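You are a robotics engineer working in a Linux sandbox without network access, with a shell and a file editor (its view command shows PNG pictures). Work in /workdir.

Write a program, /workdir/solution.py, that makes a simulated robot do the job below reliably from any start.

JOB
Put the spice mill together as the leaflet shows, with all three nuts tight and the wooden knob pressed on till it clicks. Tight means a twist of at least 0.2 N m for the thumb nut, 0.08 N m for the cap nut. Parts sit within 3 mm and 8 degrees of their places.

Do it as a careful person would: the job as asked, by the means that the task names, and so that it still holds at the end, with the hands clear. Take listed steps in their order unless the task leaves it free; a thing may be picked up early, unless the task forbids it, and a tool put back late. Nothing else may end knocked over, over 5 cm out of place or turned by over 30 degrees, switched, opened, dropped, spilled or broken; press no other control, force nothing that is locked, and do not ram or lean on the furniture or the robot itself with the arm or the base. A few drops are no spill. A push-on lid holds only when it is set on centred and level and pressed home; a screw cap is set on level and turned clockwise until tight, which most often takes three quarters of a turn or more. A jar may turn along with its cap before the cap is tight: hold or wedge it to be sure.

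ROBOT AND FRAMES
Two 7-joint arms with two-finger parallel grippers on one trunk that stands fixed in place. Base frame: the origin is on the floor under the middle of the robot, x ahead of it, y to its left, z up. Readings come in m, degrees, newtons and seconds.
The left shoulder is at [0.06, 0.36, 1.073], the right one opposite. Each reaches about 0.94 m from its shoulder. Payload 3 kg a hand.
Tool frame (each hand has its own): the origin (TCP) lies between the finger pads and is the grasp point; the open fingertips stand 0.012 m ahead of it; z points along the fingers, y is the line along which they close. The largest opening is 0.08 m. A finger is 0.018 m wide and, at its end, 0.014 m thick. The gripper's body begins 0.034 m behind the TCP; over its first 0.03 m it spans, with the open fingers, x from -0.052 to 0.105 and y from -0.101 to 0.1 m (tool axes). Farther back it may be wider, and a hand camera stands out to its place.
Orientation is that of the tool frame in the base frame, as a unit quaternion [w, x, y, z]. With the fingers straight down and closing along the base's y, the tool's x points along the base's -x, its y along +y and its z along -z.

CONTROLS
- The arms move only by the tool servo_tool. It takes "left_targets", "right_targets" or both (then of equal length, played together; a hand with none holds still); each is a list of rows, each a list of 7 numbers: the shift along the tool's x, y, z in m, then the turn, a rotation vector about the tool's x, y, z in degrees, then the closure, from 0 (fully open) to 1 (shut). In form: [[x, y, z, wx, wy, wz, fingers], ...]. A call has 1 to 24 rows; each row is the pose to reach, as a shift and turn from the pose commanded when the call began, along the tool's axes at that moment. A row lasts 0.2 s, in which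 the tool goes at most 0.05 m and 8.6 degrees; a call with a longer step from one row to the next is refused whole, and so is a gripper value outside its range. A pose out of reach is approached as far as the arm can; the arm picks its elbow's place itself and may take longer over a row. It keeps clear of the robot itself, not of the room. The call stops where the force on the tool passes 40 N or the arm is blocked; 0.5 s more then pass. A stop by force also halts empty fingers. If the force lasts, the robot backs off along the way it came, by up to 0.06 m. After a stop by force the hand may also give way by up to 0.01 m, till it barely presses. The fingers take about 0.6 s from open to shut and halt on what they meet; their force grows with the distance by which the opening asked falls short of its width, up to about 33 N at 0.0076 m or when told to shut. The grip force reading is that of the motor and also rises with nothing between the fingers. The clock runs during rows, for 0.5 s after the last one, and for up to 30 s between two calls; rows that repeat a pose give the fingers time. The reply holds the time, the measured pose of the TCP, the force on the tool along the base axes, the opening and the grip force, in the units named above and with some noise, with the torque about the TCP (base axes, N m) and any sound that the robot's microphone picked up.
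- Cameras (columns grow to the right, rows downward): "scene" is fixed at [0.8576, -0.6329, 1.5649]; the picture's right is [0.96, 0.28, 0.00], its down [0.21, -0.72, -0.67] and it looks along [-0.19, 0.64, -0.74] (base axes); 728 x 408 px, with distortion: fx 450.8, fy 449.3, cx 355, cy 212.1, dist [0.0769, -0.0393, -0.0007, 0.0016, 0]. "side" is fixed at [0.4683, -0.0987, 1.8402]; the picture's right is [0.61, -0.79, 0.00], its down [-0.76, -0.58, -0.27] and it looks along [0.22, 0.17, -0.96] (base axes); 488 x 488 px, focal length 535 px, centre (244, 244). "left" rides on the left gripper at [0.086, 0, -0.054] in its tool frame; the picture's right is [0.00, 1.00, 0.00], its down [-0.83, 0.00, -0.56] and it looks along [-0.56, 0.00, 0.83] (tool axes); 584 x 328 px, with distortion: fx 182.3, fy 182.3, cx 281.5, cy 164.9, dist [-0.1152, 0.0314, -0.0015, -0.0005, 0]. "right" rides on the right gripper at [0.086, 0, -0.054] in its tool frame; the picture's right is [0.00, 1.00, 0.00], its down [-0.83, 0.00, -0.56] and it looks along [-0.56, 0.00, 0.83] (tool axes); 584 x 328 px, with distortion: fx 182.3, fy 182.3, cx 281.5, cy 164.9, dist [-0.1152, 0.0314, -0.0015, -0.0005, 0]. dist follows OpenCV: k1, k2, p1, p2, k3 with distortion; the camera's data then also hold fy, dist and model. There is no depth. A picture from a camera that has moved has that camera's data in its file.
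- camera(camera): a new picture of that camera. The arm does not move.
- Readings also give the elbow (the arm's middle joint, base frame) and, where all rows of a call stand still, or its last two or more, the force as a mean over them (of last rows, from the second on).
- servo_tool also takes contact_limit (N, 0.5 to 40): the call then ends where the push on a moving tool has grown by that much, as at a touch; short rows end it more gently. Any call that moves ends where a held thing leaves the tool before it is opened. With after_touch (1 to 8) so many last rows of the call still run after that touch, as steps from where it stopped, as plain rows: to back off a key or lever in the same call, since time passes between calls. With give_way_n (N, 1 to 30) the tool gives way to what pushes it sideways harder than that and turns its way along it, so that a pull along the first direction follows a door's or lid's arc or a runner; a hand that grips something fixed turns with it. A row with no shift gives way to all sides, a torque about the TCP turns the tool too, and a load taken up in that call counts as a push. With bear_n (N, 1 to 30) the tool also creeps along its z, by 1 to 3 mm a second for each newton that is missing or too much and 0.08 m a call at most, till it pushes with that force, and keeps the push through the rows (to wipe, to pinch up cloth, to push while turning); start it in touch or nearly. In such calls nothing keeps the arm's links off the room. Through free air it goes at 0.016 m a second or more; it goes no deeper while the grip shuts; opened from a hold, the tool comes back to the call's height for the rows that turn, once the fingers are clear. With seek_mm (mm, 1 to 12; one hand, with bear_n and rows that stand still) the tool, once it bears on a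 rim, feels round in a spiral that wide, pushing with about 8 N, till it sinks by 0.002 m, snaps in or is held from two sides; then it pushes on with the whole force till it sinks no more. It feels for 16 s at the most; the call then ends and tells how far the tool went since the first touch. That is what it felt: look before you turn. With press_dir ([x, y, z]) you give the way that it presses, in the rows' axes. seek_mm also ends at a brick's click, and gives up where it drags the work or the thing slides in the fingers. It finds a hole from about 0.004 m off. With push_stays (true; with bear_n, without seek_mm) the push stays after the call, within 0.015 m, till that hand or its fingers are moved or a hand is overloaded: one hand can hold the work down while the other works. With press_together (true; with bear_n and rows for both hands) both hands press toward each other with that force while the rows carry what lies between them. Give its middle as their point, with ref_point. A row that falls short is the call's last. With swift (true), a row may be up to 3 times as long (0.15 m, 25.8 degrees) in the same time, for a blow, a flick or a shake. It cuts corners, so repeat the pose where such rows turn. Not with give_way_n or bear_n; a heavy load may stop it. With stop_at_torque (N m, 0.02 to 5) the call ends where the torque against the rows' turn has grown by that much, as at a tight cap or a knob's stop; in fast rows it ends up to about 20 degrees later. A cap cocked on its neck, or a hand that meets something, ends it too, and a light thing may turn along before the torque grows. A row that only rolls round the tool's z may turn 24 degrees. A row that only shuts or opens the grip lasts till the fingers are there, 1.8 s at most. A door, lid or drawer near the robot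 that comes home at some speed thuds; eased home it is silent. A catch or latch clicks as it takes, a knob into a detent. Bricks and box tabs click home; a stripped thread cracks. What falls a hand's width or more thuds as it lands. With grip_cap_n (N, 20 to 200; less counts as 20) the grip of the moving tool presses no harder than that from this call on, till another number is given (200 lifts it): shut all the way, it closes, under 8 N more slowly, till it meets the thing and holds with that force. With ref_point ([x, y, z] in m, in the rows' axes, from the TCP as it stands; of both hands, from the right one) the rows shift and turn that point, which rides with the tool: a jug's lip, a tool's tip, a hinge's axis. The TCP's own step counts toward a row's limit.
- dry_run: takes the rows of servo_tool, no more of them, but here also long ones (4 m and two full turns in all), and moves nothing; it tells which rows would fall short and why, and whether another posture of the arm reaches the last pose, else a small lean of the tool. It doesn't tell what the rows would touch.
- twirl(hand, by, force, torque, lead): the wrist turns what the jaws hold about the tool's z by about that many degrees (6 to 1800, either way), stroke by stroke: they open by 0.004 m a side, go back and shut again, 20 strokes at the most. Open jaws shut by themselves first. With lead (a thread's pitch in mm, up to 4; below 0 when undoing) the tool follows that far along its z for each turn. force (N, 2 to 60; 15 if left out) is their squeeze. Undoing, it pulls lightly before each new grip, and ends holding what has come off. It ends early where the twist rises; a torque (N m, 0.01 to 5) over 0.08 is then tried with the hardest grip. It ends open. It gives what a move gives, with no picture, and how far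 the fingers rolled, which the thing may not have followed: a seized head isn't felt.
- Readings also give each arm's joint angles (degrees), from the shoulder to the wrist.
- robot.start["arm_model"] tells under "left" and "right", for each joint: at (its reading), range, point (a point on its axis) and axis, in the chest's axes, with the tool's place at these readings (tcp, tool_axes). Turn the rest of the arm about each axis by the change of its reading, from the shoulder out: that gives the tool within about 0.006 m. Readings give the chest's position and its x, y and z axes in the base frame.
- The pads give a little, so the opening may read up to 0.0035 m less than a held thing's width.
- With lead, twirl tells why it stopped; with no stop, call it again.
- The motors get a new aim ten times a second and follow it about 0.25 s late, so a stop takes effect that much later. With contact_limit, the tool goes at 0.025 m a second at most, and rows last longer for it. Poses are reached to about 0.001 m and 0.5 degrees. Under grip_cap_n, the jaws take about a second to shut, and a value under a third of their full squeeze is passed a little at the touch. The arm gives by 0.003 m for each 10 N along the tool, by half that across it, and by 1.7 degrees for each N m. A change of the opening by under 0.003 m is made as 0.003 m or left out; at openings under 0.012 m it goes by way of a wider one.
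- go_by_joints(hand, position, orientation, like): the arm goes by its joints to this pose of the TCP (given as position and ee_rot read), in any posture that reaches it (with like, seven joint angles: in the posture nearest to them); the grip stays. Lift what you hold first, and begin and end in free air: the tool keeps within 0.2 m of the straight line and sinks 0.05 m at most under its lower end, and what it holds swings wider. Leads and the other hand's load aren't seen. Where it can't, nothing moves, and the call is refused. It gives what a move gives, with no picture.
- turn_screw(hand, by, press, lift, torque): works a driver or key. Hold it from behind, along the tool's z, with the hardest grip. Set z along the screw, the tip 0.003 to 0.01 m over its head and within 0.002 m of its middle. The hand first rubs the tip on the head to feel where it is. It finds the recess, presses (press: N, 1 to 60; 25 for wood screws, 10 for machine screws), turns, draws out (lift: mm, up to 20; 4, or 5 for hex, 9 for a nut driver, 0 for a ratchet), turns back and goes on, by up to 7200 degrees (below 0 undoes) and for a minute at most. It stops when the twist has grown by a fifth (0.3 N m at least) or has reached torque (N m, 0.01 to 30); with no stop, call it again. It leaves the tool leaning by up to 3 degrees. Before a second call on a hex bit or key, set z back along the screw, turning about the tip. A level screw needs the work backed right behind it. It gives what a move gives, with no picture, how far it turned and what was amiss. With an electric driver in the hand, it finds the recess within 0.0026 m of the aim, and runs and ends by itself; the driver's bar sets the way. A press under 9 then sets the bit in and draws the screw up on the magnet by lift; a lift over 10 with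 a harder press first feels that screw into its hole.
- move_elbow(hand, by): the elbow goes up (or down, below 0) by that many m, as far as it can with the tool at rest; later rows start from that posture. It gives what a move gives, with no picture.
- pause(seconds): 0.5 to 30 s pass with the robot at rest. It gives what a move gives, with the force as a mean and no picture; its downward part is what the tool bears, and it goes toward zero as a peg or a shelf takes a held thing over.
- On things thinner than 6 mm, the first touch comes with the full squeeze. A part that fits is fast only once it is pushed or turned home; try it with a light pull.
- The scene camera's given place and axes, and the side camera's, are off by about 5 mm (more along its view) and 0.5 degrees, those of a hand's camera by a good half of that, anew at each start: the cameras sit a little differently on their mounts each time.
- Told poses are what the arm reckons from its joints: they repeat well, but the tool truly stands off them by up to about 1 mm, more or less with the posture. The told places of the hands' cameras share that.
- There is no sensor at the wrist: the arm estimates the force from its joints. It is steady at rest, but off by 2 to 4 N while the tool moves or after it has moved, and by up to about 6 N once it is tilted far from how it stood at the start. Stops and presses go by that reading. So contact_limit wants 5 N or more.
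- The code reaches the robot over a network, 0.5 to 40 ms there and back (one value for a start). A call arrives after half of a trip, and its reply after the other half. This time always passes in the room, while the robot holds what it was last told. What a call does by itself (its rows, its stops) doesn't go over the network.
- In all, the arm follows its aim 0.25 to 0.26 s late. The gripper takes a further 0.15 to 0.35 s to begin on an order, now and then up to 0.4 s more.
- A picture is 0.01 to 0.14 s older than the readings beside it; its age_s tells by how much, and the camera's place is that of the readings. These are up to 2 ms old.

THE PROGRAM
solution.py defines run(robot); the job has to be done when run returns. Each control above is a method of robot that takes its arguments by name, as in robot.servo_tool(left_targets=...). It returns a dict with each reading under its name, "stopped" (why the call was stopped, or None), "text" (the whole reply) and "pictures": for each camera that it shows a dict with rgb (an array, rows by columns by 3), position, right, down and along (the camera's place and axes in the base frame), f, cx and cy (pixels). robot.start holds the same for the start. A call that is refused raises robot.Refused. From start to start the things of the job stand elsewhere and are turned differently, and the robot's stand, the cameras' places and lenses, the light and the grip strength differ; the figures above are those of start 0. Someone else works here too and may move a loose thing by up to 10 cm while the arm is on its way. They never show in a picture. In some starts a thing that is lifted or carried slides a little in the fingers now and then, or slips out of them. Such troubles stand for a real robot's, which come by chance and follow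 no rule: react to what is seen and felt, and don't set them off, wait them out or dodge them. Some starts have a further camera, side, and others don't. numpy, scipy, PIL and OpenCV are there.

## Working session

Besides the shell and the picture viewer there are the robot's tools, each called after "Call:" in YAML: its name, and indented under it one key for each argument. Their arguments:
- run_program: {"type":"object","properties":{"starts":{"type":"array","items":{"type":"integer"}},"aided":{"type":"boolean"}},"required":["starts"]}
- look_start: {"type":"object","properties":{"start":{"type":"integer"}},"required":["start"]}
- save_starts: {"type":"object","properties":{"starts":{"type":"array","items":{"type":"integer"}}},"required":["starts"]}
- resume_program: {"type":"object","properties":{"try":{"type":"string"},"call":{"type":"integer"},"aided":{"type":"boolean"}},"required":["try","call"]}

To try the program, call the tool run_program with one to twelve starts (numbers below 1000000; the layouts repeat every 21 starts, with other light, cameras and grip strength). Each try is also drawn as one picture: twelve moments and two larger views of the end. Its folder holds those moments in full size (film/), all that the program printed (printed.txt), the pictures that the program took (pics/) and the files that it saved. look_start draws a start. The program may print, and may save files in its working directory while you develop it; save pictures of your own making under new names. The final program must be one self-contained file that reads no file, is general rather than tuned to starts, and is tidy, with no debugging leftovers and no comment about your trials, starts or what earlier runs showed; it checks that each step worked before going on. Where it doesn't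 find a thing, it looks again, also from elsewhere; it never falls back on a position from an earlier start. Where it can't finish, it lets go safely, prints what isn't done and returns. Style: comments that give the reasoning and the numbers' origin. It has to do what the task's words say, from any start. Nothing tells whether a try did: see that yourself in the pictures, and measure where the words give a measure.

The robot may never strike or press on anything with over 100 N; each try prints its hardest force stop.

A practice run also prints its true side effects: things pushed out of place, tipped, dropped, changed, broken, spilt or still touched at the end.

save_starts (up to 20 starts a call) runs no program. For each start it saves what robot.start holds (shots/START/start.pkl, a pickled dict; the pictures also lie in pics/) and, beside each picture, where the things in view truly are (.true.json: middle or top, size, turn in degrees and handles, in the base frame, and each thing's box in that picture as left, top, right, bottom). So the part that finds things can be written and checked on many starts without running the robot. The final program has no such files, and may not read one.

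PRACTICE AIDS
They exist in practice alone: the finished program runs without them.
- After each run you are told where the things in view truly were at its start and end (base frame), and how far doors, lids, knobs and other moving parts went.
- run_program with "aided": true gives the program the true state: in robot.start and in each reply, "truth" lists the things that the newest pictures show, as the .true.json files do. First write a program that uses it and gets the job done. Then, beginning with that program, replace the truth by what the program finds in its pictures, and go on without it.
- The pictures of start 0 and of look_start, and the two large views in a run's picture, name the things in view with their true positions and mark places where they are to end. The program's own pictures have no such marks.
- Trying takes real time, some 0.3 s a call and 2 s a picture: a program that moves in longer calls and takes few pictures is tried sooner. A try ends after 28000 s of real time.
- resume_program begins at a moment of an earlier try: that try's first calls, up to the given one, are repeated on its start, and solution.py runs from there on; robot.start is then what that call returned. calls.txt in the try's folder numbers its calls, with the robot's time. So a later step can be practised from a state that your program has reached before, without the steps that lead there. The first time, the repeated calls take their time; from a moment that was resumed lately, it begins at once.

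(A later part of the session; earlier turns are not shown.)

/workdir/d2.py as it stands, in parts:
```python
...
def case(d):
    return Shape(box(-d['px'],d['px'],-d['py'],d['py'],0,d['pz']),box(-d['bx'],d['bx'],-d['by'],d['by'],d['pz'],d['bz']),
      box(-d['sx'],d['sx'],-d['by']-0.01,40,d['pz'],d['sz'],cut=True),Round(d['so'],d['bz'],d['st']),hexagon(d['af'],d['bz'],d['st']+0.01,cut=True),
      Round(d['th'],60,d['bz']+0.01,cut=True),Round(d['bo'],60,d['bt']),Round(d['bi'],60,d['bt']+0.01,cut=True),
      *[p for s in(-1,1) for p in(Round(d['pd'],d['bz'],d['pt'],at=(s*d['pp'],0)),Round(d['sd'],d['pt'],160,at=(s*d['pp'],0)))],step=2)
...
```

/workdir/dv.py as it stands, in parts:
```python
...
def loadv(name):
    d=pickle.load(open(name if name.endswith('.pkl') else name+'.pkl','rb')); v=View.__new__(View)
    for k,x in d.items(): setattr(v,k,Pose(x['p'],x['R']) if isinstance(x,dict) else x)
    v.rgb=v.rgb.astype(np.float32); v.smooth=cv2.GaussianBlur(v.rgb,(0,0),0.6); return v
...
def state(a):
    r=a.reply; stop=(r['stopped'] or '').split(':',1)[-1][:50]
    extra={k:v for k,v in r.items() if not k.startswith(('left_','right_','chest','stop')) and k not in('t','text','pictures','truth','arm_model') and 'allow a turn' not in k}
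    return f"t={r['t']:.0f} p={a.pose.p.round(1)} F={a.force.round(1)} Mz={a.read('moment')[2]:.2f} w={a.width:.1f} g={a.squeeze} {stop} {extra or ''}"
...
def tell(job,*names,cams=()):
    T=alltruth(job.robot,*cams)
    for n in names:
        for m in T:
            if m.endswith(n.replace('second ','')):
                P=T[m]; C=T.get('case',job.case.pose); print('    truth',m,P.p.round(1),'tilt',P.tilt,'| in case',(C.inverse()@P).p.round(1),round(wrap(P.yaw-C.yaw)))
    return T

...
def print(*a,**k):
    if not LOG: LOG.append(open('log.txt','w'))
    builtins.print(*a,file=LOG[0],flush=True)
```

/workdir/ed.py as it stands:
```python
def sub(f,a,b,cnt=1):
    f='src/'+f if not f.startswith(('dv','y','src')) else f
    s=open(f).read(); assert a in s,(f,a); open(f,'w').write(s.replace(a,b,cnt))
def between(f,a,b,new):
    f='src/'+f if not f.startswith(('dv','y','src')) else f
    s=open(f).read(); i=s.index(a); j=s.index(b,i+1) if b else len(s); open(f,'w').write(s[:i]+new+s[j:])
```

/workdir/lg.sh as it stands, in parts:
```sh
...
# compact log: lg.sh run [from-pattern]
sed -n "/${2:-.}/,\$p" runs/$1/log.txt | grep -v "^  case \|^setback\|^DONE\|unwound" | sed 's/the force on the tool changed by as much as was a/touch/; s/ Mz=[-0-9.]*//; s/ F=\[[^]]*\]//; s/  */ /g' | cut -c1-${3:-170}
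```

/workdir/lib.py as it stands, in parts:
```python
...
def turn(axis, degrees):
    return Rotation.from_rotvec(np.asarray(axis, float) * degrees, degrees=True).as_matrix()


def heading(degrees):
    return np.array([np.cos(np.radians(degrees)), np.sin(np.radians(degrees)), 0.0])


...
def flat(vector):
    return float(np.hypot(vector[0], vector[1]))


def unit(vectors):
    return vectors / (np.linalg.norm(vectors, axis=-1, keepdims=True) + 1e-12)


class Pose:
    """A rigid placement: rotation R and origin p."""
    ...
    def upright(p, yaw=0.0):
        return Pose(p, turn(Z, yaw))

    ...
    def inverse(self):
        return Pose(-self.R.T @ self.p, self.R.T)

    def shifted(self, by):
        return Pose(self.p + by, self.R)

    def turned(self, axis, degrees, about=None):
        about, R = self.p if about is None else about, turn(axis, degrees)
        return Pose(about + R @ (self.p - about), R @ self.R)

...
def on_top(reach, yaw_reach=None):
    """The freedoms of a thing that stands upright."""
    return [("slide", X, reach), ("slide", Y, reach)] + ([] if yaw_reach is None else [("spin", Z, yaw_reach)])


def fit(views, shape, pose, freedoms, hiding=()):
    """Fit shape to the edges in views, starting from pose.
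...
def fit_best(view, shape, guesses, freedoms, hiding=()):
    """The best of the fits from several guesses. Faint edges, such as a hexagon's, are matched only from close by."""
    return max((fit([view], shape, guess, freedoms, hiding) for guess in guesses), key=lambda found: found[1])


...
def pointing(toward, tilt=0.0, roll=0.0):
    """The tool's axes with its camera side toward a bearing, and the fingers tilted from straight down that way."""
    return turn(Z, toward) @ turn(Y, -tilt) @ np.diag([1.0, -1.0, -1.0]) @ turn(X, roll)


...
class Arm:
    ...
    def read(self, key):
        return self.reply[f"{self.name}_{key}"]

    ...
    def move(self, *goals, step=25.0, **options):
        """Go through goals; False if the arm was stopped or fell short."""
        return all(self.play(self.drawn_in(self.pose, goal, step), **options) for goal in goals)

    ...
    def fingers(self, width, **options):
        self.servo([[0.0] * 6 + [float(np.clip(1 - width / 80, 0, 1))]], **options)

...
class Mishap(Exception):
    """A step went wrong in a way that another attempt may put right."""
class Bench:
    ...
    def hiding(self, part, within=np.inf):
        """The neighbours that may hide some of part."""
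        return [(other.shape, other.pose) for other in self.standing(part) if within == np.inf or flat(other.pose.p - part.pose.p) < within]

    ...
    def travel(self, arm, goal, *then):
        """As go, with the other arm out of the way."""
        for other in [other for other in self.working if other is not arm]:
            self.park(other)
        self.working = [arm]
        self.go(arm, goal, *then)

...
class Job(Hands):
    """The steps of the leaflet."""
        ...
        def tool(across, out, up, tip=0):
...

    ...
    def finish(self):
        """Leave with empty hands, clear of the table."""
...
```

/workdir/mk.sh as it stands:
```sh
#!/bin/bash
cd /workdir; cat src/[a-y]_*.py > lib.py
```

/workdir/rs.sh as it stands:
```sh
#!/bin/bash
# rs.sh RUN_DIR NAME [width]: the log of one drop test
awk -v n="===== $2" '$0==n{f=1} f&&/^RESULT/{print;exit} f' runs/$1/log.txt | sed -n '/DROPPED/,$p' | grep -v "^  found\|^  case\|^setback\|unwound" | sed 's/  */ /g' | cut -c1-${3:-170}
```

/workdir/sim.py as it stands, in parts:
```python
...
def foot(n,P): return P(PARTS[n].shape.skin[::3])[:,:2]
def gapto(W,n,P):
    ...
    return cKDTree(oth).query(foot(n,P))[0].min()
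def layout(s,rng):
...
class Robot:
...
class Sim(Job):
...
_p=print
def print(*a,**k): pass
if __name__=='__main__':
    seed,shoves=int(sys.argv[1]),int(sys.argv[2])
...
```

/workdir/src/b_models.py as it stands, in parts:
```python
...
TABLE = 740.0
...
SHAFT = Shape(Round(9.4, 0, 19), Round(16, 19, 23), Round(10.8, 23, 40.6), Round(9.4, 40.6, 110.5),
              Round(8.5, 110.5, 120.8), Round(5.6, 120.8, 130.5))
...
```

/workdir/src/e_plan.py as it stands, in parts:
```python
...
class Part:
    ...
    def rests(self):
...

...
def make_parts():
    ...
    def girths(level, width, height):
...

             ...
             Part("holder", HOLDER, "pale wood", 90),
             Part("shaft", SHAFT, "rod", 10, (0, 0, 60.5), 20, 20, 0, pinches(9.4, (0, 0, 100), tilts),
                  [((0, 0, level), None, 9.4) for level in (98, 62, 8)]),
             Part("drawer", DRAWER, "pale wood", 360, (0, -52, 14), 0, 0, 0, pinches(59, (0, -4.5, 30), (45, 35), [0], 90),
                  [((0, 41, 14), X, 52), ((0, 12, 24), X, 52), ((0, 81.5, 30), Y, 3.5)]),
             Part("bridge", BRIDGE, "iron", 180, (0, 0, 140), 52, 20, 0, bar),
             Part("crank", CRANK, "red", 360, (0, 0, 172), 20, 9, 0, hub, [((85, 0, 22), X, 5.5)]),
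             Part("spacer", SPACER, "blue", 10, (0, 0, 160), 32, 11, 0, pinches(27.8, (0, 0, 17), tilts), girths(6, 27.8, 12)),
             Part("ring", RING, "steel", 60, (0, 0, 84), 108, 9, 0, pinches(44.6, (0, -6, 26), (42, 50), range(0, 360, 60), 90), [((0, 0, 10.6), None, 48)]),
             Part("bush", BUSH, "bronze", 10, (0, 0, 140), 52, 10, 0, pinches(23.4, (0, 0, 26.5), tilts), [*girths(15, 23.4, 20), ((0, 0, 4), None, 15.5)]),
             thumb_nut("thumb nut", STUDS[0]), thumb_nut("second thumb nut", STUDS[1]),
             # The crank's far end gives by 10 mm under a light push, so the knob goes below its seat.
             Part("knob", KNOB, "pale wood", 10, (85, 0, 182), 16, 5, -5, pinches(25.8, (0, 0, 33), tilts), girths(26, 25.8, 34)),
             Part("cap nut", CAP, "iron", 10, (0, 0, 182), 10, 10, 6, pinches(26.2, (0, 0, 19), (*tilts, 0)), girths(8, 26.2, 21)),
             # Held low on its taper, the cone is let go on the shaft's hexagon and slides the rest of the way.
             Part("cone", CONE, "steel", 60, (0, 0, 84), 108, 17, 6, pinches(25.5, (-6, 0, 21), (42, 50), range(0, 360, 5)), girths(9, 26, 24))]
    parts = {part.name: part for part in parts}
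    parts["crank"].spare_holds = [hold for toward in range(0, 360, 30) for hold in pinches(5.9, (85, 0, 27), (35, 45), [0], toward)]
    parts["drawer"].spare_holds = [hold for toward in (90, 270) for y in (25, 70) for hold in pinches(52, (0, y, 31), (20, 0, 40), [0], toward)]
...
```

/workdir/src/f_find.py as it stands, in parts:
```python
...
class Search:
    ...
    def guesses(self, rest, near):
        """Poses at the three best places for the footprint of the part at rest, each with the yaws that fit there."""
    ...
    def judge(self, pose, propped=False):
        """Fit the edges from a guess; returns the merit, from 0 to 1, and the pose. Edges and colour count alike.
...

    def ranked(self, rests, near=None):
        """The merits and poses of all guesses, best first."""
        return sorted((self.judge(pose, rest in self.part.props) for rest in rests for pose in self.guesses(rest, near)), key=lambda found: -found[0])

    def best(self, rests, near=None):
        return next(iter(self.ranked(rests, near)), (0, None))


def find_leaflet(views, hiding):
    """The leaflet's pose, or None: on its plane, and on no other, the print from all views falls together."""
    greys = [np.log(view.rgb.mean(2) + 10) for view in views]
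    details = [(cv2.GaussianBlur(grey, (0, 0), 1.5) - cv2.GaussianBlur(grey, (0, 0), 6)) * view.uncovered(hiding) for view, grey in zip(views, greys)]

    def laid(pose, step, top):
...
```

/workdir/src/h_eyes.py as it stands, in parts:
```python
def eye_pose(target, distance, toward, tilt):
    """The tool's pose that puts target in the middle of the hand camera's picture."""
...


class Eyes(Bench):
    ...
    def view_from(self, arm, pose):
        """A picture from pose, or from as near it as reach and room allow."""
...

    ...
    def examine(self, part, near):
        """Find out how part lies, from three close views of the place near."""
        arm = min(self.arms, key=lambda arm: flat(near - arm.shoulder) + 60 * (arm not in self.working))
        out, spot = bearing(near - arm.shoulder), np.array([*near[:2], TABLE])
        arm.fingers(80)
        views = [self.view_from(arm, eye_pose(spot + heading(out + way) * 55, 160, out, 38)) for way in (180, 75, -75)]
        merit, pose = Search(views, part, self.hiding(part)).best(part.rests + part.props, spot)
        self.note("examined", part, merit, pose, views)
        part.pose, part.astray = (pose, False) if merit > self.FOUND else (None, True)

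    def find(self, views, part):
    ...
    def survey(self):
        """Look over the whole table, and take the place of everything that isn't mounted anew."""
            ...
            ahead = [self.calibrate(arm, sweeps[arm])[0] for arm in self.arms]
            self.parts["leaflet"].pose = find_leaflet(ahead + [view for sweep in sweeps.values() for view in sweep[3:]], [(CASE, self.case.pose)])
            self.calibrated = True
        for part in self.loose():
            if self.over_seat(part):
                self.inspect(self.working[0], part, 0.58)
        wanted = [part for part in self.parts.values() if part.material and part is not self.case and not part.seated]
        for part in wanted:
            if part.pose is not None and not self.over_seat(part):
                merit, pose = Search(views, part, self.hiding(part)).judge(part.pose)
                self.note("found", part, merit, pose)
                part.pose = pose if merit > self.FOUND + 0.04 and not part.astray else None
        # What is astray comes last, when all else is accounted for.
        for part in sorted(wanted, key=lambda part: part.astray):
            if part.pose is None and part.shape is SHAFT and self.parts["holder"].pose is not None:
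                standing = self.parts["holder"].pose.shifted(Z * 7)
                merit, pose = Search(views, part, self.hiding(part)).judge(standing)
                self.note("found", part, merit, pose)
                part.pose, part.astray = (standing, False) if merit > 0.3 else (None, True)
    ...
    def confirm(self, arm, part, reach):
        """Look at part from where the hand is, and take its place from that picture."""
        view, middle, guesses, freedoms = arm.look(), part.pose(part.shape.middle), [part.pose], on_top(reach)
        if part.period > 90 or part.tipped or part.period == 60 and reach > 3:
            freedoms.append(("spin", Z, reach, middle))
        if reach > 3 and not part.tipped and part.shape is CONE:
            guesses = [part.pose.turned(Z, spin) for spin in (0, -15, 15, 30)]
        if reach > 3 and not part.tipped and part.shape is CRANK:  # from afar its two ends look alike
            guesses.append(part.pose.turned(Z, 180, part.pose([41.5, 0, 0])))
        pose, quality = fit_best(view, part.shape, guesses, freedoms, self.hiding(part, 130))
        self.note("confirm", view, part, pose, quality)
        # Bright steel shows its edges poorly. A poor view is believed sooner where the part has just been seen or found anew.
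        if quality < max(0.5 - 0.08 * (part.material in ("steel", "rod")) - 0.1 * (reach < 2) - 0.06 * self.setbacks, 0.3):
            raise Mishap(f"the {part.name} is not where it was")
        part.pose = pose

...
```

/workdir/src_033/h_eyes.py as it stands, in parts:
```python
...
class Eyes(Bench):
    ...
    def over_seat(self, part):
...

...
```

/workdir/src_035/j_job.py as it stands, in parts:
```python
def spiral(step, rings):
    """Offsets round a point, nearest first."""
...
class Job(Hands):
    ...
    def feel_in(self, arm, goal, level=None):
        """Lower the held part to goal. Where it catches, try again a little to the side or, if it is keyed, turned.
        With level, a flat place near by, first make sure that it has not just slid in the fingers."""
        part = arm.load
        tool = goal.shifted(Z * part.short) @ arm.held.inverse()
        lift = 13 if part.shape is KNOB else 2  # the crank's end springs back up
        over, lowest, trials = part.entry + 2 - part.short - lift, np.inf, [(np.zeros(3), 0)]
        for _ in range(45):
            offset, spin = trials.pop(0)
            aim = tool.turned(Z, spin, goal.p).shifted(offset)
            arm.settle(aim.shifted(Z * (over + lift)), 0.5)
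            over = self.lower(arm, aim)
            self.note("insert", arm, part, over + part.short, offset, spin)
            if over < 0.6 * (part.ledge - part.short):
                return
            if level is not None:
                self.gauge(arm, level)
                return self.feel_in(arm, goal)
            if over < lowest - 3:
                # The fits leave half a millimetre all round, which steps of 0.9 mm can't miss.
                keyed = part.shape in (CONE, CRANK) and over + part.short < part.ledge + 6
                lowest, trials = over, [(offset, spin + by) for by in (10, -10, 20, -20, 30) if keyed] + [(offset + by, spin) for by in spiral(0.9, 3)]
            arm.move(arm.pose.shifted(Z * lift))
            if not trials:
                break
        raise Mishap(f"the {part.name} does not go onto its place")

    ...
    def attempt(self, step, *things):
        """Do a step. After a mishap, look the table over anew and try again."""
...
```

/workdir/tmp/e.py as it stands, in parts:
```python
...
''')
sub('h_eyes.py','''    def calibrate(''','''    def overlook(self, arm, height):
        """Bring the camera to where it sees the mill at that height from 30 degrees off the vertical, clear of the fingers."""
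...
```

View /workdir/o.png

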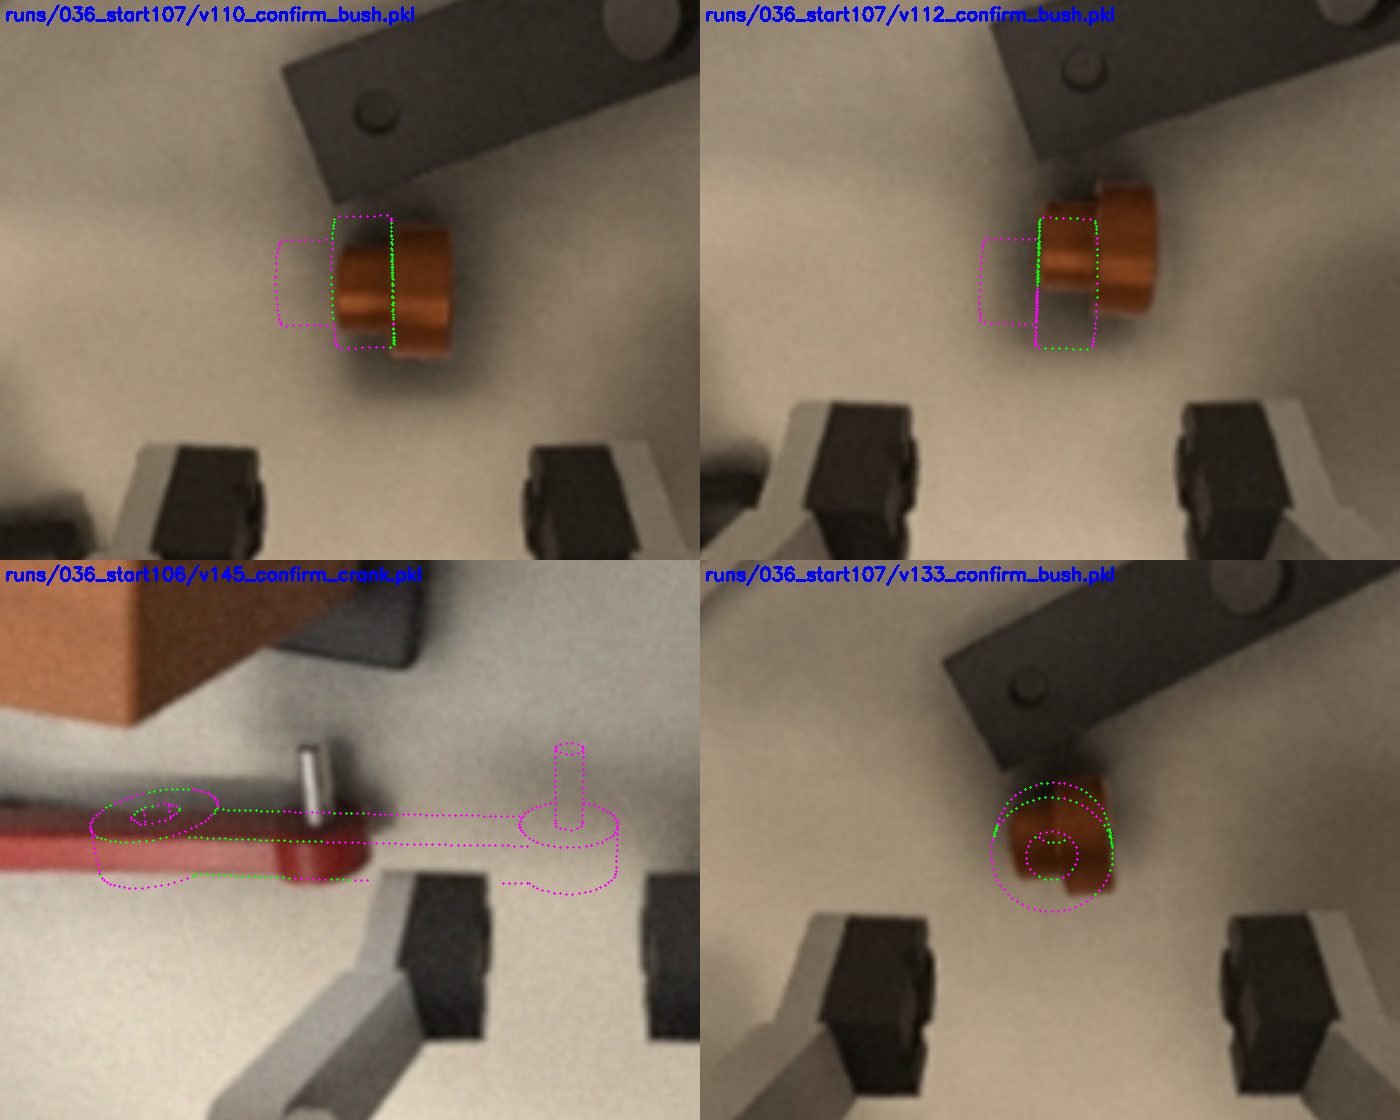

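```bash
cd /workdir && cat > t28.py <<'EOF'
exec(open('t20.py').read().split("class ShaftSearch")[0])
for f in ['036_start112/v104','036_start116/v123','036_start107/v049','036_start111/v087']+[g[5:-16] for g in glob.glob('runs/036_start106/v*_sight_shaft.pkl')]:
    v=loadv(f'runs/{f}_sight_shaft.pkl'); g=Pose(v.meta[1],v.meta[2]); tool=v.tool; pads=unit(tool.R[:,1]*[1,1,0]); cr=np.cross(pads,Z)
    P,q=fit([v],SHAFT,g,[("slide",cr,3),("slide",pads,1)]); print(f,'held at',round(tool.p[2]-g.p[2]),'plain',(P.p-g.p).round(1),round(q,2),end=' | ')
    for dz in (0,-2):
      P,q=fit([v],SHAFT,g.shifted(Z*dz),[("slide",cr,2),("slide",pads,1),("spin",pads,5,tool.p),("spin",cr,2,tool.p)]); print((P.p-g.p).round(1),round(P.lean,1),round(q,2),end=' | ')
    P,q=fit([v],SHAFT,g,[("slide",cr,2),("slide",Z,4),("slide",pads,0),("spin",pads,5,tool.p),("spin",cr,0,tool.p)]); print((P.p-g.p).round(1),round(P.lean,1),round(q,2))
EOF
python t28.py;  ./rs.sh 036_start116 shaft 230 | grep "insert\|inspect\|gauge" | sed 's/the force on the tool changed by as much as was a//' | cut -d' ' -f2-6,14- | tail -5;  ./rs.sh 036_start106 shaft 230 | tail -22 | sed 's/the force on the tool changed by as much as was a//' | cut -c1-150; python sv.py o.png runs/036_start112/v104_sight_shaft.pkl runs/036_start116/v123_sight_shaft.pkl
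```

```text
036_start112/v104 held at 62 plain [2.7 1.2 0. ] 0.75 | [-4.7 -0.8 -1. ] 7.1 0.73 | [ 3.6  1.5 -1.1] 5.4 0.66 | [ 5.4  2.2 -0.6] 4.8 0.7
036_start116/v123 held at 98 plain [-1.2 -0.2  0. ] 0.69 | [-2.9 -0.3 -0.4] 2.4 0.76 | [ 2.4  0.2 -1.7] 1.2 0.74 | [ 0.2  0.  -0.8] 0.7 0.82
036_start107/v049 held at 100 plain [ 0.7 -0.3  0. ] 0.59 | [4.  1.2 0.1] 1.9 0.64 | [ 3.8  1.3 -1.9] 2.2 0.65 | [ 3.8  1.2 -1.9] 2.2 0.6
036_start111/v087 held at 100 plain [ 0. -1.  0.] 0.75 | [ 1.9 -0.9  0. ] 0.9 0.78 | [ 1.7 -0.8 -2. ] 1.7 0.76 | [ 2.8 -1.   4.4] 0.3 0.74
036_start106/v115 held at 62 plain [-0.6  0.   0. ] 0.71 | [-3.4 -1.7 -0.2] 1.5 0.76 | [-3.5 -1.7 -2.3] 1.9 0.7 | [-4.  -1.7  0.9] 2.2 0.73
#96 inspect shaft high -3.4
insert t=587 p=[762.4 37.9 899.4] shaft 1.04 [0. 0. 0.] 0
#128 inspect shaft high -0.6
plan shaft at [846.1 428.5 745.8] yaw -150.8 lean 85.7: None
plan shaft at [846.1 428.5 745.8] yaw -150.8 lean 85.7: left cost 32.8 tilt 35->42 wind 29->30 goal [845.6 429.2 750. ] yaw 30.0 lean 92.7 t=385
 unwind t=408 p=[767.1 344.6 803.5] F=[-0. 1. -2.2] Mz=0.06 w=25.7 g=0.1 [15.4, 49.6, -25.2, 102.7, -57.9, -16.3, -109.9]
 #84 confirm shaft moved [-0.4 -0.4] 1.1 lean 86 q 0.62
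 #85 confirm shaft moved [-0.6 -0. ] 0.1 lean 86 q 0.53
 #86 confirm shaft moved [ 0. -0.4] -0.6 lean 86 q 0.52
 grasped t=424 p=[837.3 422.8 756.6] F=[ 1.8 -0.4 0.8] Mz=0.13 w=7.3 g=28.7 9.4
 #88 examined shaft 0.36 [847.7 426. 748.8] yaw 30.9 lean 92.0[err [ 0.7 -5.5 -0.5] tilt 92]
MISHAP Mishap('the shaft was not found') ['t=441 p=[767.4 343.9 804.1] F=[ 0. 0.7 -1.8] Mz=-0.02 w=80.0 g=0.0 ']
#90 survey t=487 cpu=148 {'shaft': (791, 398, 734, 92)}
 #106 examined shaft 0.64 [846.1 429.8 748.8] yaw 31.0 lean 92.0[err [-0.8 -1.8 -0.5] tilt 92]
plan shaft at [846.1 429.8 748.8] yaw 31.0 lean 92.0: left cost 10.5 tilt 30->62 wind 211->27 goal [763.7 73. 800.5] yaw 27.0 lean 0.0 t=500
 unwind t=512 p=[758.7 333.8 804.7] F=[ 1.3 0. -0.7] Mz=0.11 w=25.2 g=0.2 [13.6, 46.4, -17.5, 110.9, -28.5, -16.6, -141.8]
 #111 confirm shaft moved [-1.4 -1.8] -0.1 lean 92 q 0.71
 #112 confirm shaft moved [2. 0.8] -0.1 lean 92 q 0.73
 #113 confirm shaft moved [-0.4 -0. ] 0.0 lean 92 q 0.74
 grasped t=529 p=[793.3 396.9 757. ] F=[ 0.8 1.3 -0.2] Mz=0.15 w=8.6 g=29.1 9.4
 #115 sight shaft moved [-0.8 -0.1 0. ] 0.0 q 0.63 | slid [-0.9 -0.1 0.8] q 0.63 w=8.6
 shaft yaw -38.89 0.63
 insert t=551 p=[753.8 67.4 862.3] F=[ 1.4 -1. -1.1] Mz=0.33 w=8.6 g=28.9  shaft 0.2 [0. 0. 0.] 0
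 #120 inspect shaft high -0.6 lean 0 q 0.81
RESULT shaft:ok3
```

View /workdir/o.png

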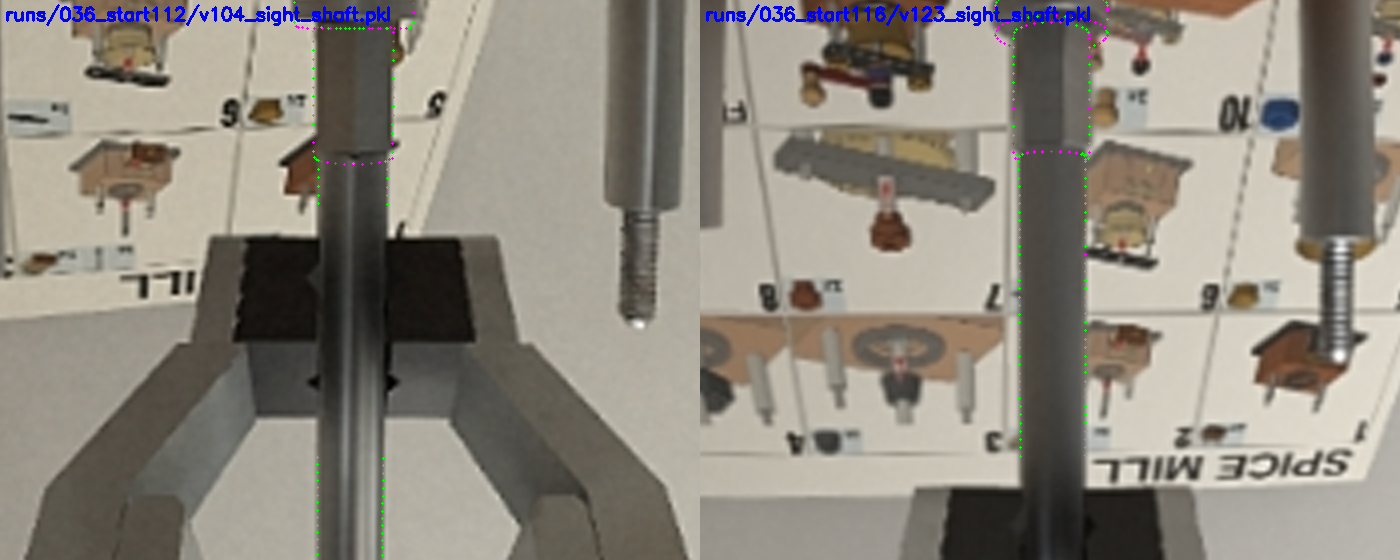

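```bash
cd /workdir && cat > e_.py <<'EOF'
exec(open('ed.py').read())
between('f_find.py','''    def ranked(self''','''    def best(self''','''    def ranked(self, rests, near=None):
        """The merits and poses of all guesses, best first."""
        found = [(*self.judge(pose, rest in self.part.props), rest) for rest in rests for pose in self.guesses(rest, near)]
        found.sort(key=lambda guess: -guess[0])
        if self.part.shape is SHAFT and near is not None:  # its long edges fit anywhere along it, and either way round
            for _, pose, rest in found[:2]:
                axis = pose.R[:, 2]
                for way, by in itertools.product((pose, pose.turned(unit(np.cross(Z, axis)), 180, pose([0, 0, 65]))), range(-21, 22, 7)):
                    way = way if rest in self.part.props or way is pose else pose.turned(Z, 180, pose([0, 0, 65]))
                    found.append((*self.judge(way.shifted(axis * [1, 1, rest in self.part.props] * by), rest in self.part.props), rest))
        return sorted((guess[:2] for guess in found), key=lambda guess: -guess[0])

''')
sub('h_eyes.py','''        views = [self.view_from(arm, eye_pose(spot + heading(out + way) * 55, 160, out, 38)) for way in (180, 75, -75)]
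''','''        # A long part needs more distance. Each setback turns the three stations round, and the hand's shadow with them.
        distance = 215 if part.props else 160 + 15 * (self.setbacks % 3)
        views = [self.view_from(arm, eye_pose(spot + heading(out + way + 35 * max(self.setbacks - 1, 0)) * distance / 3, distance, out, 38))
                 for way in (180, 75, -75)]
''')
sub('h_eyes.py','''        part.pose, part.astray = (pose, False) if merit > self.FOUND else (None, True)
''','''        # In the hand's shadow the shaft is nearly as grey as the table.
        part.pose, part.astray = (pose, False) if merit > self.FOUND - 0.14 * (part.shape is SHAFT) else (None, True)
''')
sub('h_eyes.py','''            if part.pose is not None and not self.over_seat(part):
''','''            if part.pose is not None and not self.over_seat(part):
                part.astray |= part.tipped
''')
sub('h_eyes.py','''        pose, quality = fit_best(view, part.shape, guesses, freedoms, self.hiding(part, 130))
''','''        hiding = self.hiding(part, 130)
        pose, quality = fit_best(view, part.shape, guesses, freedoms, hiding)
        if reach > 3 and part.tipped:  # steps of like length also match when shifted by one
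            pose, quality = max((pose, quality), fit([view], part.shape, part.pose, [*on_top(1.5), ("spin", Z, 4, middle)], hiding), key=lambda found: found[1])
''')
sub('h_eyes.py','''            raise Mishap(f"the {part.name} is not where it was")
        part.pose = pose''','''            part.astray = not part.seated and part.taken_from is not None
            raise Mishap(f"the {part.name} is not where it was")
        part.pose = pose''')
sub('j_job.py','for _ in range(45):','for _ in range(100):')
sub('j_job.py','''for by in spiral(0.9, 3)]''','''for by in spiral(0.9, rings)]''')
sub('j_job.py','''        over, lowest, trials =''','''        rings = 5 if part.taken_from.lean > 12 else 3  # a shaft that was taken from the table may lean in the fingers
        over, lowest, trials =''')
sub('e_plan.py','[((0, 0, 10.6), None, 48)])','girths(10.6, 48, 21.3))')
EOF
python e_.py; ./mk.sh
cat > land.py <<'EOF'
# land.py SEED N [parts]: random landings, planner only
exec(open('sim.py').read().split("if __name__")[0])
ORDER=['drawer','shaft','cone','ring','hopper','bridge','bush','thumb nut','second thumb nut','spacer','crank','cap nut','knob']
def setup(k,seed,names):
    rng=np.random.default_rng([k,seed]); log=[]; lay=int(rng.integers(21)); W=layout(lay,rng); rb=Robot(W,log); job=Sim(rb); rb.job=job; job.rng=rng; job.verbose=0; job.tag=f'L{k}_{seed}'; job.shove=[]
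    name=str(rng.choice(names)); job.attempt(job.draw_case)
    for n in ORDER[:ORDER.index(name)]:
        p=job.parts[n]; p.pose=W[n]=job.case.pose@p.seat; p.seated=True
    part=job.parts[name]; part.taken_from=P0=W[name]
    rest=part.rests[0] if len(part.rests)==1 or rng.random()<0.4 else part.rests[rng.integers(1,len(part.rests))]
    rolls=part.period==10 and 30<rest.lean<150 or name=='cone' and 30<rest.lean<150
    for _ in range(500):
        a=P0(part.shape.middle); a=a+(W['case'].p-a)*rng.uniform(0,0.8)*(rng.random()<0.25); a[2]=TABLE
        kick=np.array([*rng.normal(0,50 if rolls else 28,2),0]); yaw=rng.uniform(0,360) if rest.lean>1 else P0.yaw+rng.normal(0,25)
        rr=rest@Pose(R=turn(Z,0)); P=None
        for s in np.linspace(0,1,int(flat(kick)/3)+2):
            Q=Pose.upright(a+kick*s,yaw)@rr
            if gapto(W,name,Q)>2.5: P=Q
            elif P is not None: break
        if P is not None:
            f=foot(name,P)
            if f[:,0].min()>552 and -375<f[:,1].min() and f[:,1].max()<515 and not Delaunay(foot('case',W['case'])).find_simplex(f.mean(0))>=0 and not Delaunay(foot('leaflet',W['leaflet'])).find_simplex(f.mean(0))>=0: break
    W[name]=P; job.survey(); log.clear(); return job,part,lay
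def trial(k,seed,names):
    job,part,lay=setup(k,seed,names); W=job.robot.W; name=part.name; P=W[name]; t0=time.time(); ok='FAIL'
    m=P(part.shape.middle); c=W['case'].inverse()(m)
    try:
        if job.attempt(job.slide_in if name=='drawer' else job.mount,part): ok='ok'
    except KeyboardInterrupt: pass
    return f"{ok} {k}/{seed} L{lay} {name} lean {P.lean:.0f} at ({m[0]:.0f},{m[1]:.0f}) case ({c[0]:.0f},{c[1]:.0f}) {time.time()-t0:.0f}s "+' '.join(job.robot.log)
if __name__=='__main__':
    seed=int(sys.argv[1]); names=[n.replace('_',' ') for n in sys.argv[3:]] or ORDER
    for k in (range(int(sys.argv[2])) if ',' not in sys.argv[2] else eval(sys.argv[2])): _p(trial(k,seed,names),flush=True)
EOF
(timeout 560 python land.py 1 130 > o1.txt 2>&1 & timeout 560 python land.py 2 130 > o2.txt 2>&1; wait); cat o1.txt o2.txt | cut -d' ' -f1 | sort | uniq -c; grep -h ^FAIL o1.txt o2.txt | cut -c1-170
```

```text
     19 FAIL
     90 ok
FAIL 1/1 L10 hopper lean 74 at (905,320) case (-214,207) 1s (hopper>None) !the hopper could not be taken (hopper>None) !the hopper could not be taken (hopper>None) !the h
FAIL 6/1 L1 thumb nut lean 90 at (726,-103) case (178,-29) 13s [thumb nut cost 32] (thumb nut>(681,-110) y-0 lean90) [thumb nut cost 17] <short follow> <short follow> !th
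FAIL 10/1 L19 shaft lean 92 at (885,218) case (-45,176) 1s (shaft>None) !the shaft could not be taken (shaft>None) !the shaft could not be taken (shaft>None) !the shaft c
FAIL 20/1 L3 bridge lean 90 at (880,-139) case (166,186) 2s (bridge>None) (way bridge left 60 cinf/inf) !the bridge is out of reach (bridge>None) (way bridge left 60 cinf
FAIL 32/1 L14 cap nut lean 0 at (959,-204) case (237,239) 0s (cap nut>None) !the cap nut could not be taken (cap nut>None) !the cap nut could not be taken (cap nut>None) 
FAIL 33/1 L4 drawer lean 90 at (660,229) case (-188,-50) 12s (crank>(651,-70) y-77) (drawer>None) !the drawer could not be taken (drawer>None) !the drawer could not be ta
FAIL 36/1 L1 second thumb nut lean 90 at (945,-282) case (345,200) 2s (second thumb nut>None) !the second thumb nut could not be taken (second thumb nut>None) !the second
FAIL 49/1 L1 bridge lean 90 at (861,-174) case (242,109) 8s (bridge>None) (way bridge left 60 cinf/inf) !the bridge is out of reach (bridge>None) (way bridge left 60 cinf
FAIL 52/1 L20 shaft lean 92 at (870,169) case (-102,80) 1s (shaft>None) !the shaft could not be taken (shaft>None) !the shaft could not be taken (shaft>None) !the shaft c
FAIL 75/1 L18 drawer lean 90 at (661,175) case (-73,-130) 3s (drawer>None) !the drawer could not be taken (drawer>None) !the drawer could not be taken (drawer>None) !the 
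FAIL 78/1 L0 hopper lean 74 at (961,399) case (-346,127) 0s (hopper>None) !the hopper could not be taken (hopper>None) !the hopper could not be taken (hopper>None) !the h
FAIL 80/1 L8 bridge lean 90 at (794,-165) case (230,76) 8s (bridge>None) (way bridge left 60 cinf/inf) !the bridge is out of reach (bridge>None) (way bridge left 60 cinf/
FAIL 81/1 L8 crank lean 170 at (606,-128) case (219,-116) 3s (crank>None) !the crank could not be taken (crank>None) !the crank could not be taken (crank>None) !the crank
FAIL 82/1 L20 bush lean 90 at (659,-135) case (234,-76) 18s [bush cost 35] (bush>(678,-95) y-0 lean90) [bush cost 15] <short follow> <short follow> !the right arm fell sh
FAIL 1/2 L13 bridge lean 90 at (857,-124) case (132,156) 6s (bridge>None) (way bridge left 60 cinf/inf) !the bridge is out of reach (bridge>None) (way bridge left 60 cinf
FAIL 4/2 L6 thumb nut lean 0 at (747,-2) case (91,-30) 138s (thumb nut>None) !the thumb nut could not be taken (thumb nut>None) !the thumb nut could not be taken (thumb n
FAIL 7/2 L5 ring lean 90 at (736,332) case (-243,121) 7s [ring cost 12] <short follow> <short follow> !the left arm fell short [ring cost 11] <short follow> <short follow
FAIL 8/2 L0 bridge lean 90 at (845,-91) case (157,116) 11s (bridge>None) (way bridge left 60 cinf/inf) !the bridge is out of reach (bridge>None) (way bridge left 60 cinf/
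FAIL 12/2 L14 bridge lean 90 at (872,-152) case (191,149) 0s (bridge>None) (way bridge left 60 cinf/inf) !the bridge is out of reach (bridge>None) (way bridge left 60 cin
```

```bash
cd /workdir && ./mk.sh && wc -l lib.py o1.txt o2.txt && pgrep -af "land.py" ; cat o1.txt o2.txt | awk '{print $1, $4, ($4=="second"||$4=="thumb"||$4=="cap")?"":$6}' | sort | uniq -c | sort -k3 | column -c 160; cat o1.txt o2.txt | grep -o "[0-9]*s .*" | awk '{t=$1+0; if(t>15) print}' | cut -c1-150
```

```text
  1976 lib.py
    93 o1.txt
    16 o2.txt
  2085 total
20s [shaft cost 33] (shaft>(587,279) y-180 lean92)
18s [bush cost 35] (bush>(678,-95) y-0 lean90) [bush cost 15] <short follow> <short follow> !the right arm fell short <short <genexpr>> <short <genexp
59s [shaft cost 35] (shaft>(689,226) y60 lean92) [shaft cost 35] (shaft>(690,271) y60 lean92) [shaft cost 34] (shaft>(764,323) y0 lean92) [shaft cost 
138s (thumb nut>None) !the thumb nut could not be taken (thumb nut>None) !the thumb nut could not be taken (thumb nut>None) !the thumb nut could not bbash: column: command not found
```

```bash
cd /workdir && cat > y6.py <<'EOF'

def run(robot):
    AIDED[0]=True; job=Job(robot); job.survey()
    def drag(name,point,by,tilt,toward,depth,arm):
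        part=job.parts[name]; R=pointing(toward,tilt); touch=Pose(part.pose(point)-R@[-9,0,12],R)
        arm.fingers(0); job.travel(arm,touch.shifted(Z*25))
        arm.move(touch.shifted(-Z*depth),step=3,contact_limit=25); print(name,'pressed',state(arm),(arm.pose.p-touch.p).round(1))
        a=tell(job,name,cams=(arm.name,'scene'))
        arm.move(touch.shifted(-Z*depth+by),step=4,contact_limit=25); print('  dragged',by,state(arm))
        arm.move(arm.pose.shifted(Z*40)); tell(job,name,cams=(arm.name,'scene'))
    L,R=job.arms
    drag('bridge',[0,0,10],-X*40,45,0,3,R)
    drag('cap nut',[0,0,21],-X*30,35,0,2.5,R)
    drag('crank',[35,0,8.3],-Y*30,35,0,3,R)
    drag('spacer',[0,0,12],Y*20-X*20,35,0,2.5,R)
    drag('ring',[0,0,21.3],X*20,25,0,3,L)
    drag('hopper',[0,0,41.7]-job.parts['hopper'].pose.R.T@X*0+job.parts['hopper'].pose.R.T@Y*-39.5,-X*30,45,0,3,L)
    job.finish(); builtins.print(open('log.txt').read().split('found cone')[-1][:3000])
EOF
cat lib.py dv.py y6.py > solution.py
```

```text
(no output)
```

Call:
run_program:
  starts: [105]
  aided: true

```text
start 105: the program ran to its end; ended at 173 s after 150 calls; force stops 0; side effects: none; picture: runs/037_start105/film.png
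truly, at the start (base frame, m): mill case middle [0.765, 0.087, 0.82], turned -102.0 degrees; spice drawer middle [0.656, 0.23, 0.761], turned -90.0 degrees; mill shaft middle [0.779, 0.236, 0.813], turned -80.0 degrees; cone burr middle [0.688, 0.297, 0.752], turned -55.0 degrees; ring burr middle [0.688, 0.372, 0.75], turned -98.0 degrees; brass hopper middle [0.918, 0.339, 0.761], turned -116.0 degrees; iron bridge middle [0.839, -0.101, 0.745], turned -103.0 degrees; bronze bush middle [0.666, -0.091, 0.75], turned -62.0 degrees; spacer ring middle [0.76, -0.121, 0.746], turned -114.0 degrees; crank arm middle [0.63, -0.004, 0.753], turned -90.0 degrees; thumb nut middle [0.715, -0.176, 0.748], turned -83.0 degrees; thumb nut middle [0.772, -0.304, 0.748], turned -67.0 degrees; cap nut middle [0.745, -0.24, 0.751], turned -75.0 degrees; wooden knob middle [0.597, -0.163, 0.757], turned -93.0 degrees; shaft holder middle [0.779, 0.236, 0.753], turned -80.0 degrees
truly, at the end (base frame, m): mill case middle [0.765, 0.087, 0.82], turned -102.0 degrees; spice drawer middle [0.656, 0.23, 0.761], turned -90.0 degrees; mill shaft middle [0.775, 0.237, 0.813], turned -79.0 degrees; cone burr middle [0.688, 0.297, 0.752], turned -55.0 degrees; ring burr middle [0.703, 0.371, 0.75], turned -96.0 degrees; brass hopper middle [0.914, 0.347, 0.761], turned -137.0 degrees; iron bridge middle [0.8, -0.101, 0.745], turned -102.0 degrees; bronze bush middle [0.666, -0.091, 0.75], turned -62.0 degrees; spacer ring middle [0.741, -0.102, 0.746], turned -114.0 degrees; crank arm middle [0.629, -0.034, 0.753], turned -91.0 degrees; thumb nut middle [0.715, -0.176, 0.748], turned -83.0 degrees; thumb nut middle [0.772, -0.304, 0.748], turned -67.0 degrees; cap nut middle [0.715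, -0.24, 0.751], turned -74.0 degrees; wooden knob middle [0.597, -0.163, 0.757], turned -93.0 degrees; shaft holder middle [0.778, 0.236, 0.753], turned -80.0 degrees; star knob middle [0.67, 0.695, 0.751], turned -90.0 degrees
 0.77 [686.8 299.  740. ] yaw -3.2 lean 0.0[err 2.3 -8d tilt 0]
bridge pressed t=101 p=[ 837.3 -100.5  765. ] F=[-4.9 -0.9  9.4] Mz=-0.10 w=0.0 g=26.0   [-0.1  0.8  0.1]
    truth bridge [ 839. -101.  740.] tilt 0 | in case [168.5 111.5   0. ] -1
  dragged [-40.  -0.  -0.] t=104 p=[ 799.4 -101.   764.9] F=[ 2.8  1.2 12.1] Mz=-0.03 w=0.0 g=27.0  
    truth bridge [ 800. -101.  740.] tilt 0 | in case [176.6  73.3   0. ] 0
cap nut pressed t=112 p=[ 747.  -239.5  776.3] F=[0.6 0.2 4.5] Mz=0.08 w=0.0 g=26.8   [0.6 1.  0.3]
    truth cap nut [ 746. -239.  740.] tilt 0 | in case [322.8  49.2   0. ] 27
  dragged [-30.  -0.  -0.] t=114 p=[ 717.2 -240.   775.9] F=[0.4 0.2 9.6] Mz=-0.01 w=0.0 g=26.8  
    truth cap nut [ 715. -240.  740.] tilt 0 | in case [330.2  19.1   0. ] 28
crank pressed t=122 p=[630.9   2.6 764. ] F=[-1.6  1.   8.8] Mz=0.02 w=0.0 g=26.8   [ 0.5 -0.1  0.7]
    truth crank [630.7  39.  740. ] tilt 0 | in case [  74.9 -121.4    0. ] 11
  dragged [ -0. -30.  -0.] t=124 p=[630.9 -25.1 763.9] F=[ 0.3  4.2 15.1] Mz=-0.05 w=0.0 g=26.4  
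    truth crank [629.7   8.  740. ] tilt 0 | in case [ 105.4 -115.9    0. ] 11
spacer pressed t=132 p=[ 762.  -122.3  767.1] F=[-2.1  0.2  4.9] Mz=0.07 w=0.0 g=26.9   [ 0.4 -0.6  0.1]
    truth spacer [ 761. -121.  740.] tilt 0 | in case [204.3  39.3   0. ] -12
  dragged [-20.  20.   0.] t=134 p=[ 742.7 -102.9  767. ] F=[ 1.4 -1.1  9.6] Mz=0.07 w=0.0 g=26.5  
    truth spacer [ 741. -102.  740.] tilt 0 | in case [189.9  15.8   0. ] -12
ring pressed t=151 p=[690.9 373.9 772.9] F=[ 0.3 -0.9  1.3] Mz=-0.03 w=0.0 g=27.3   [ 0.2  0.9 -3.1]
    truth ring [688. 372. 740.] tilt 0 | in case [-262.8 -134.6    0. ] 4
  dragged [20.  0.  0.] t=152 p=[710.6 372.4 773.2] F=[-0.2 -0.9  3.6] Mz=0.01 w=0.0 g=26.9  
    truth ring [703. 371. 740.] tilt 0 | in case [-264.9 -119.7    0. ] 6
hopper pressed t=161 p=[917.1 300.6 797.3] F=[-1.  -1.3  6.7] Mz=0.08 w=0.0 g=27.5   [ 0.9 -0.9  0.7]
    truth hopper [918. 339. 739.] tilt 1 | in case [-278.3   97.3   -1. ] -14
  dragged [-30.  -0.  -0.] t=164 p=[885.5 302.4 790. ] F=[ 1.7 -0.8  1.8] Mz=-0.01 w=0.0 g=27.3  
    truth hopper [914. 347. 740.] tilt 0 | in case [-285.3   91.7    0. ] -35
```

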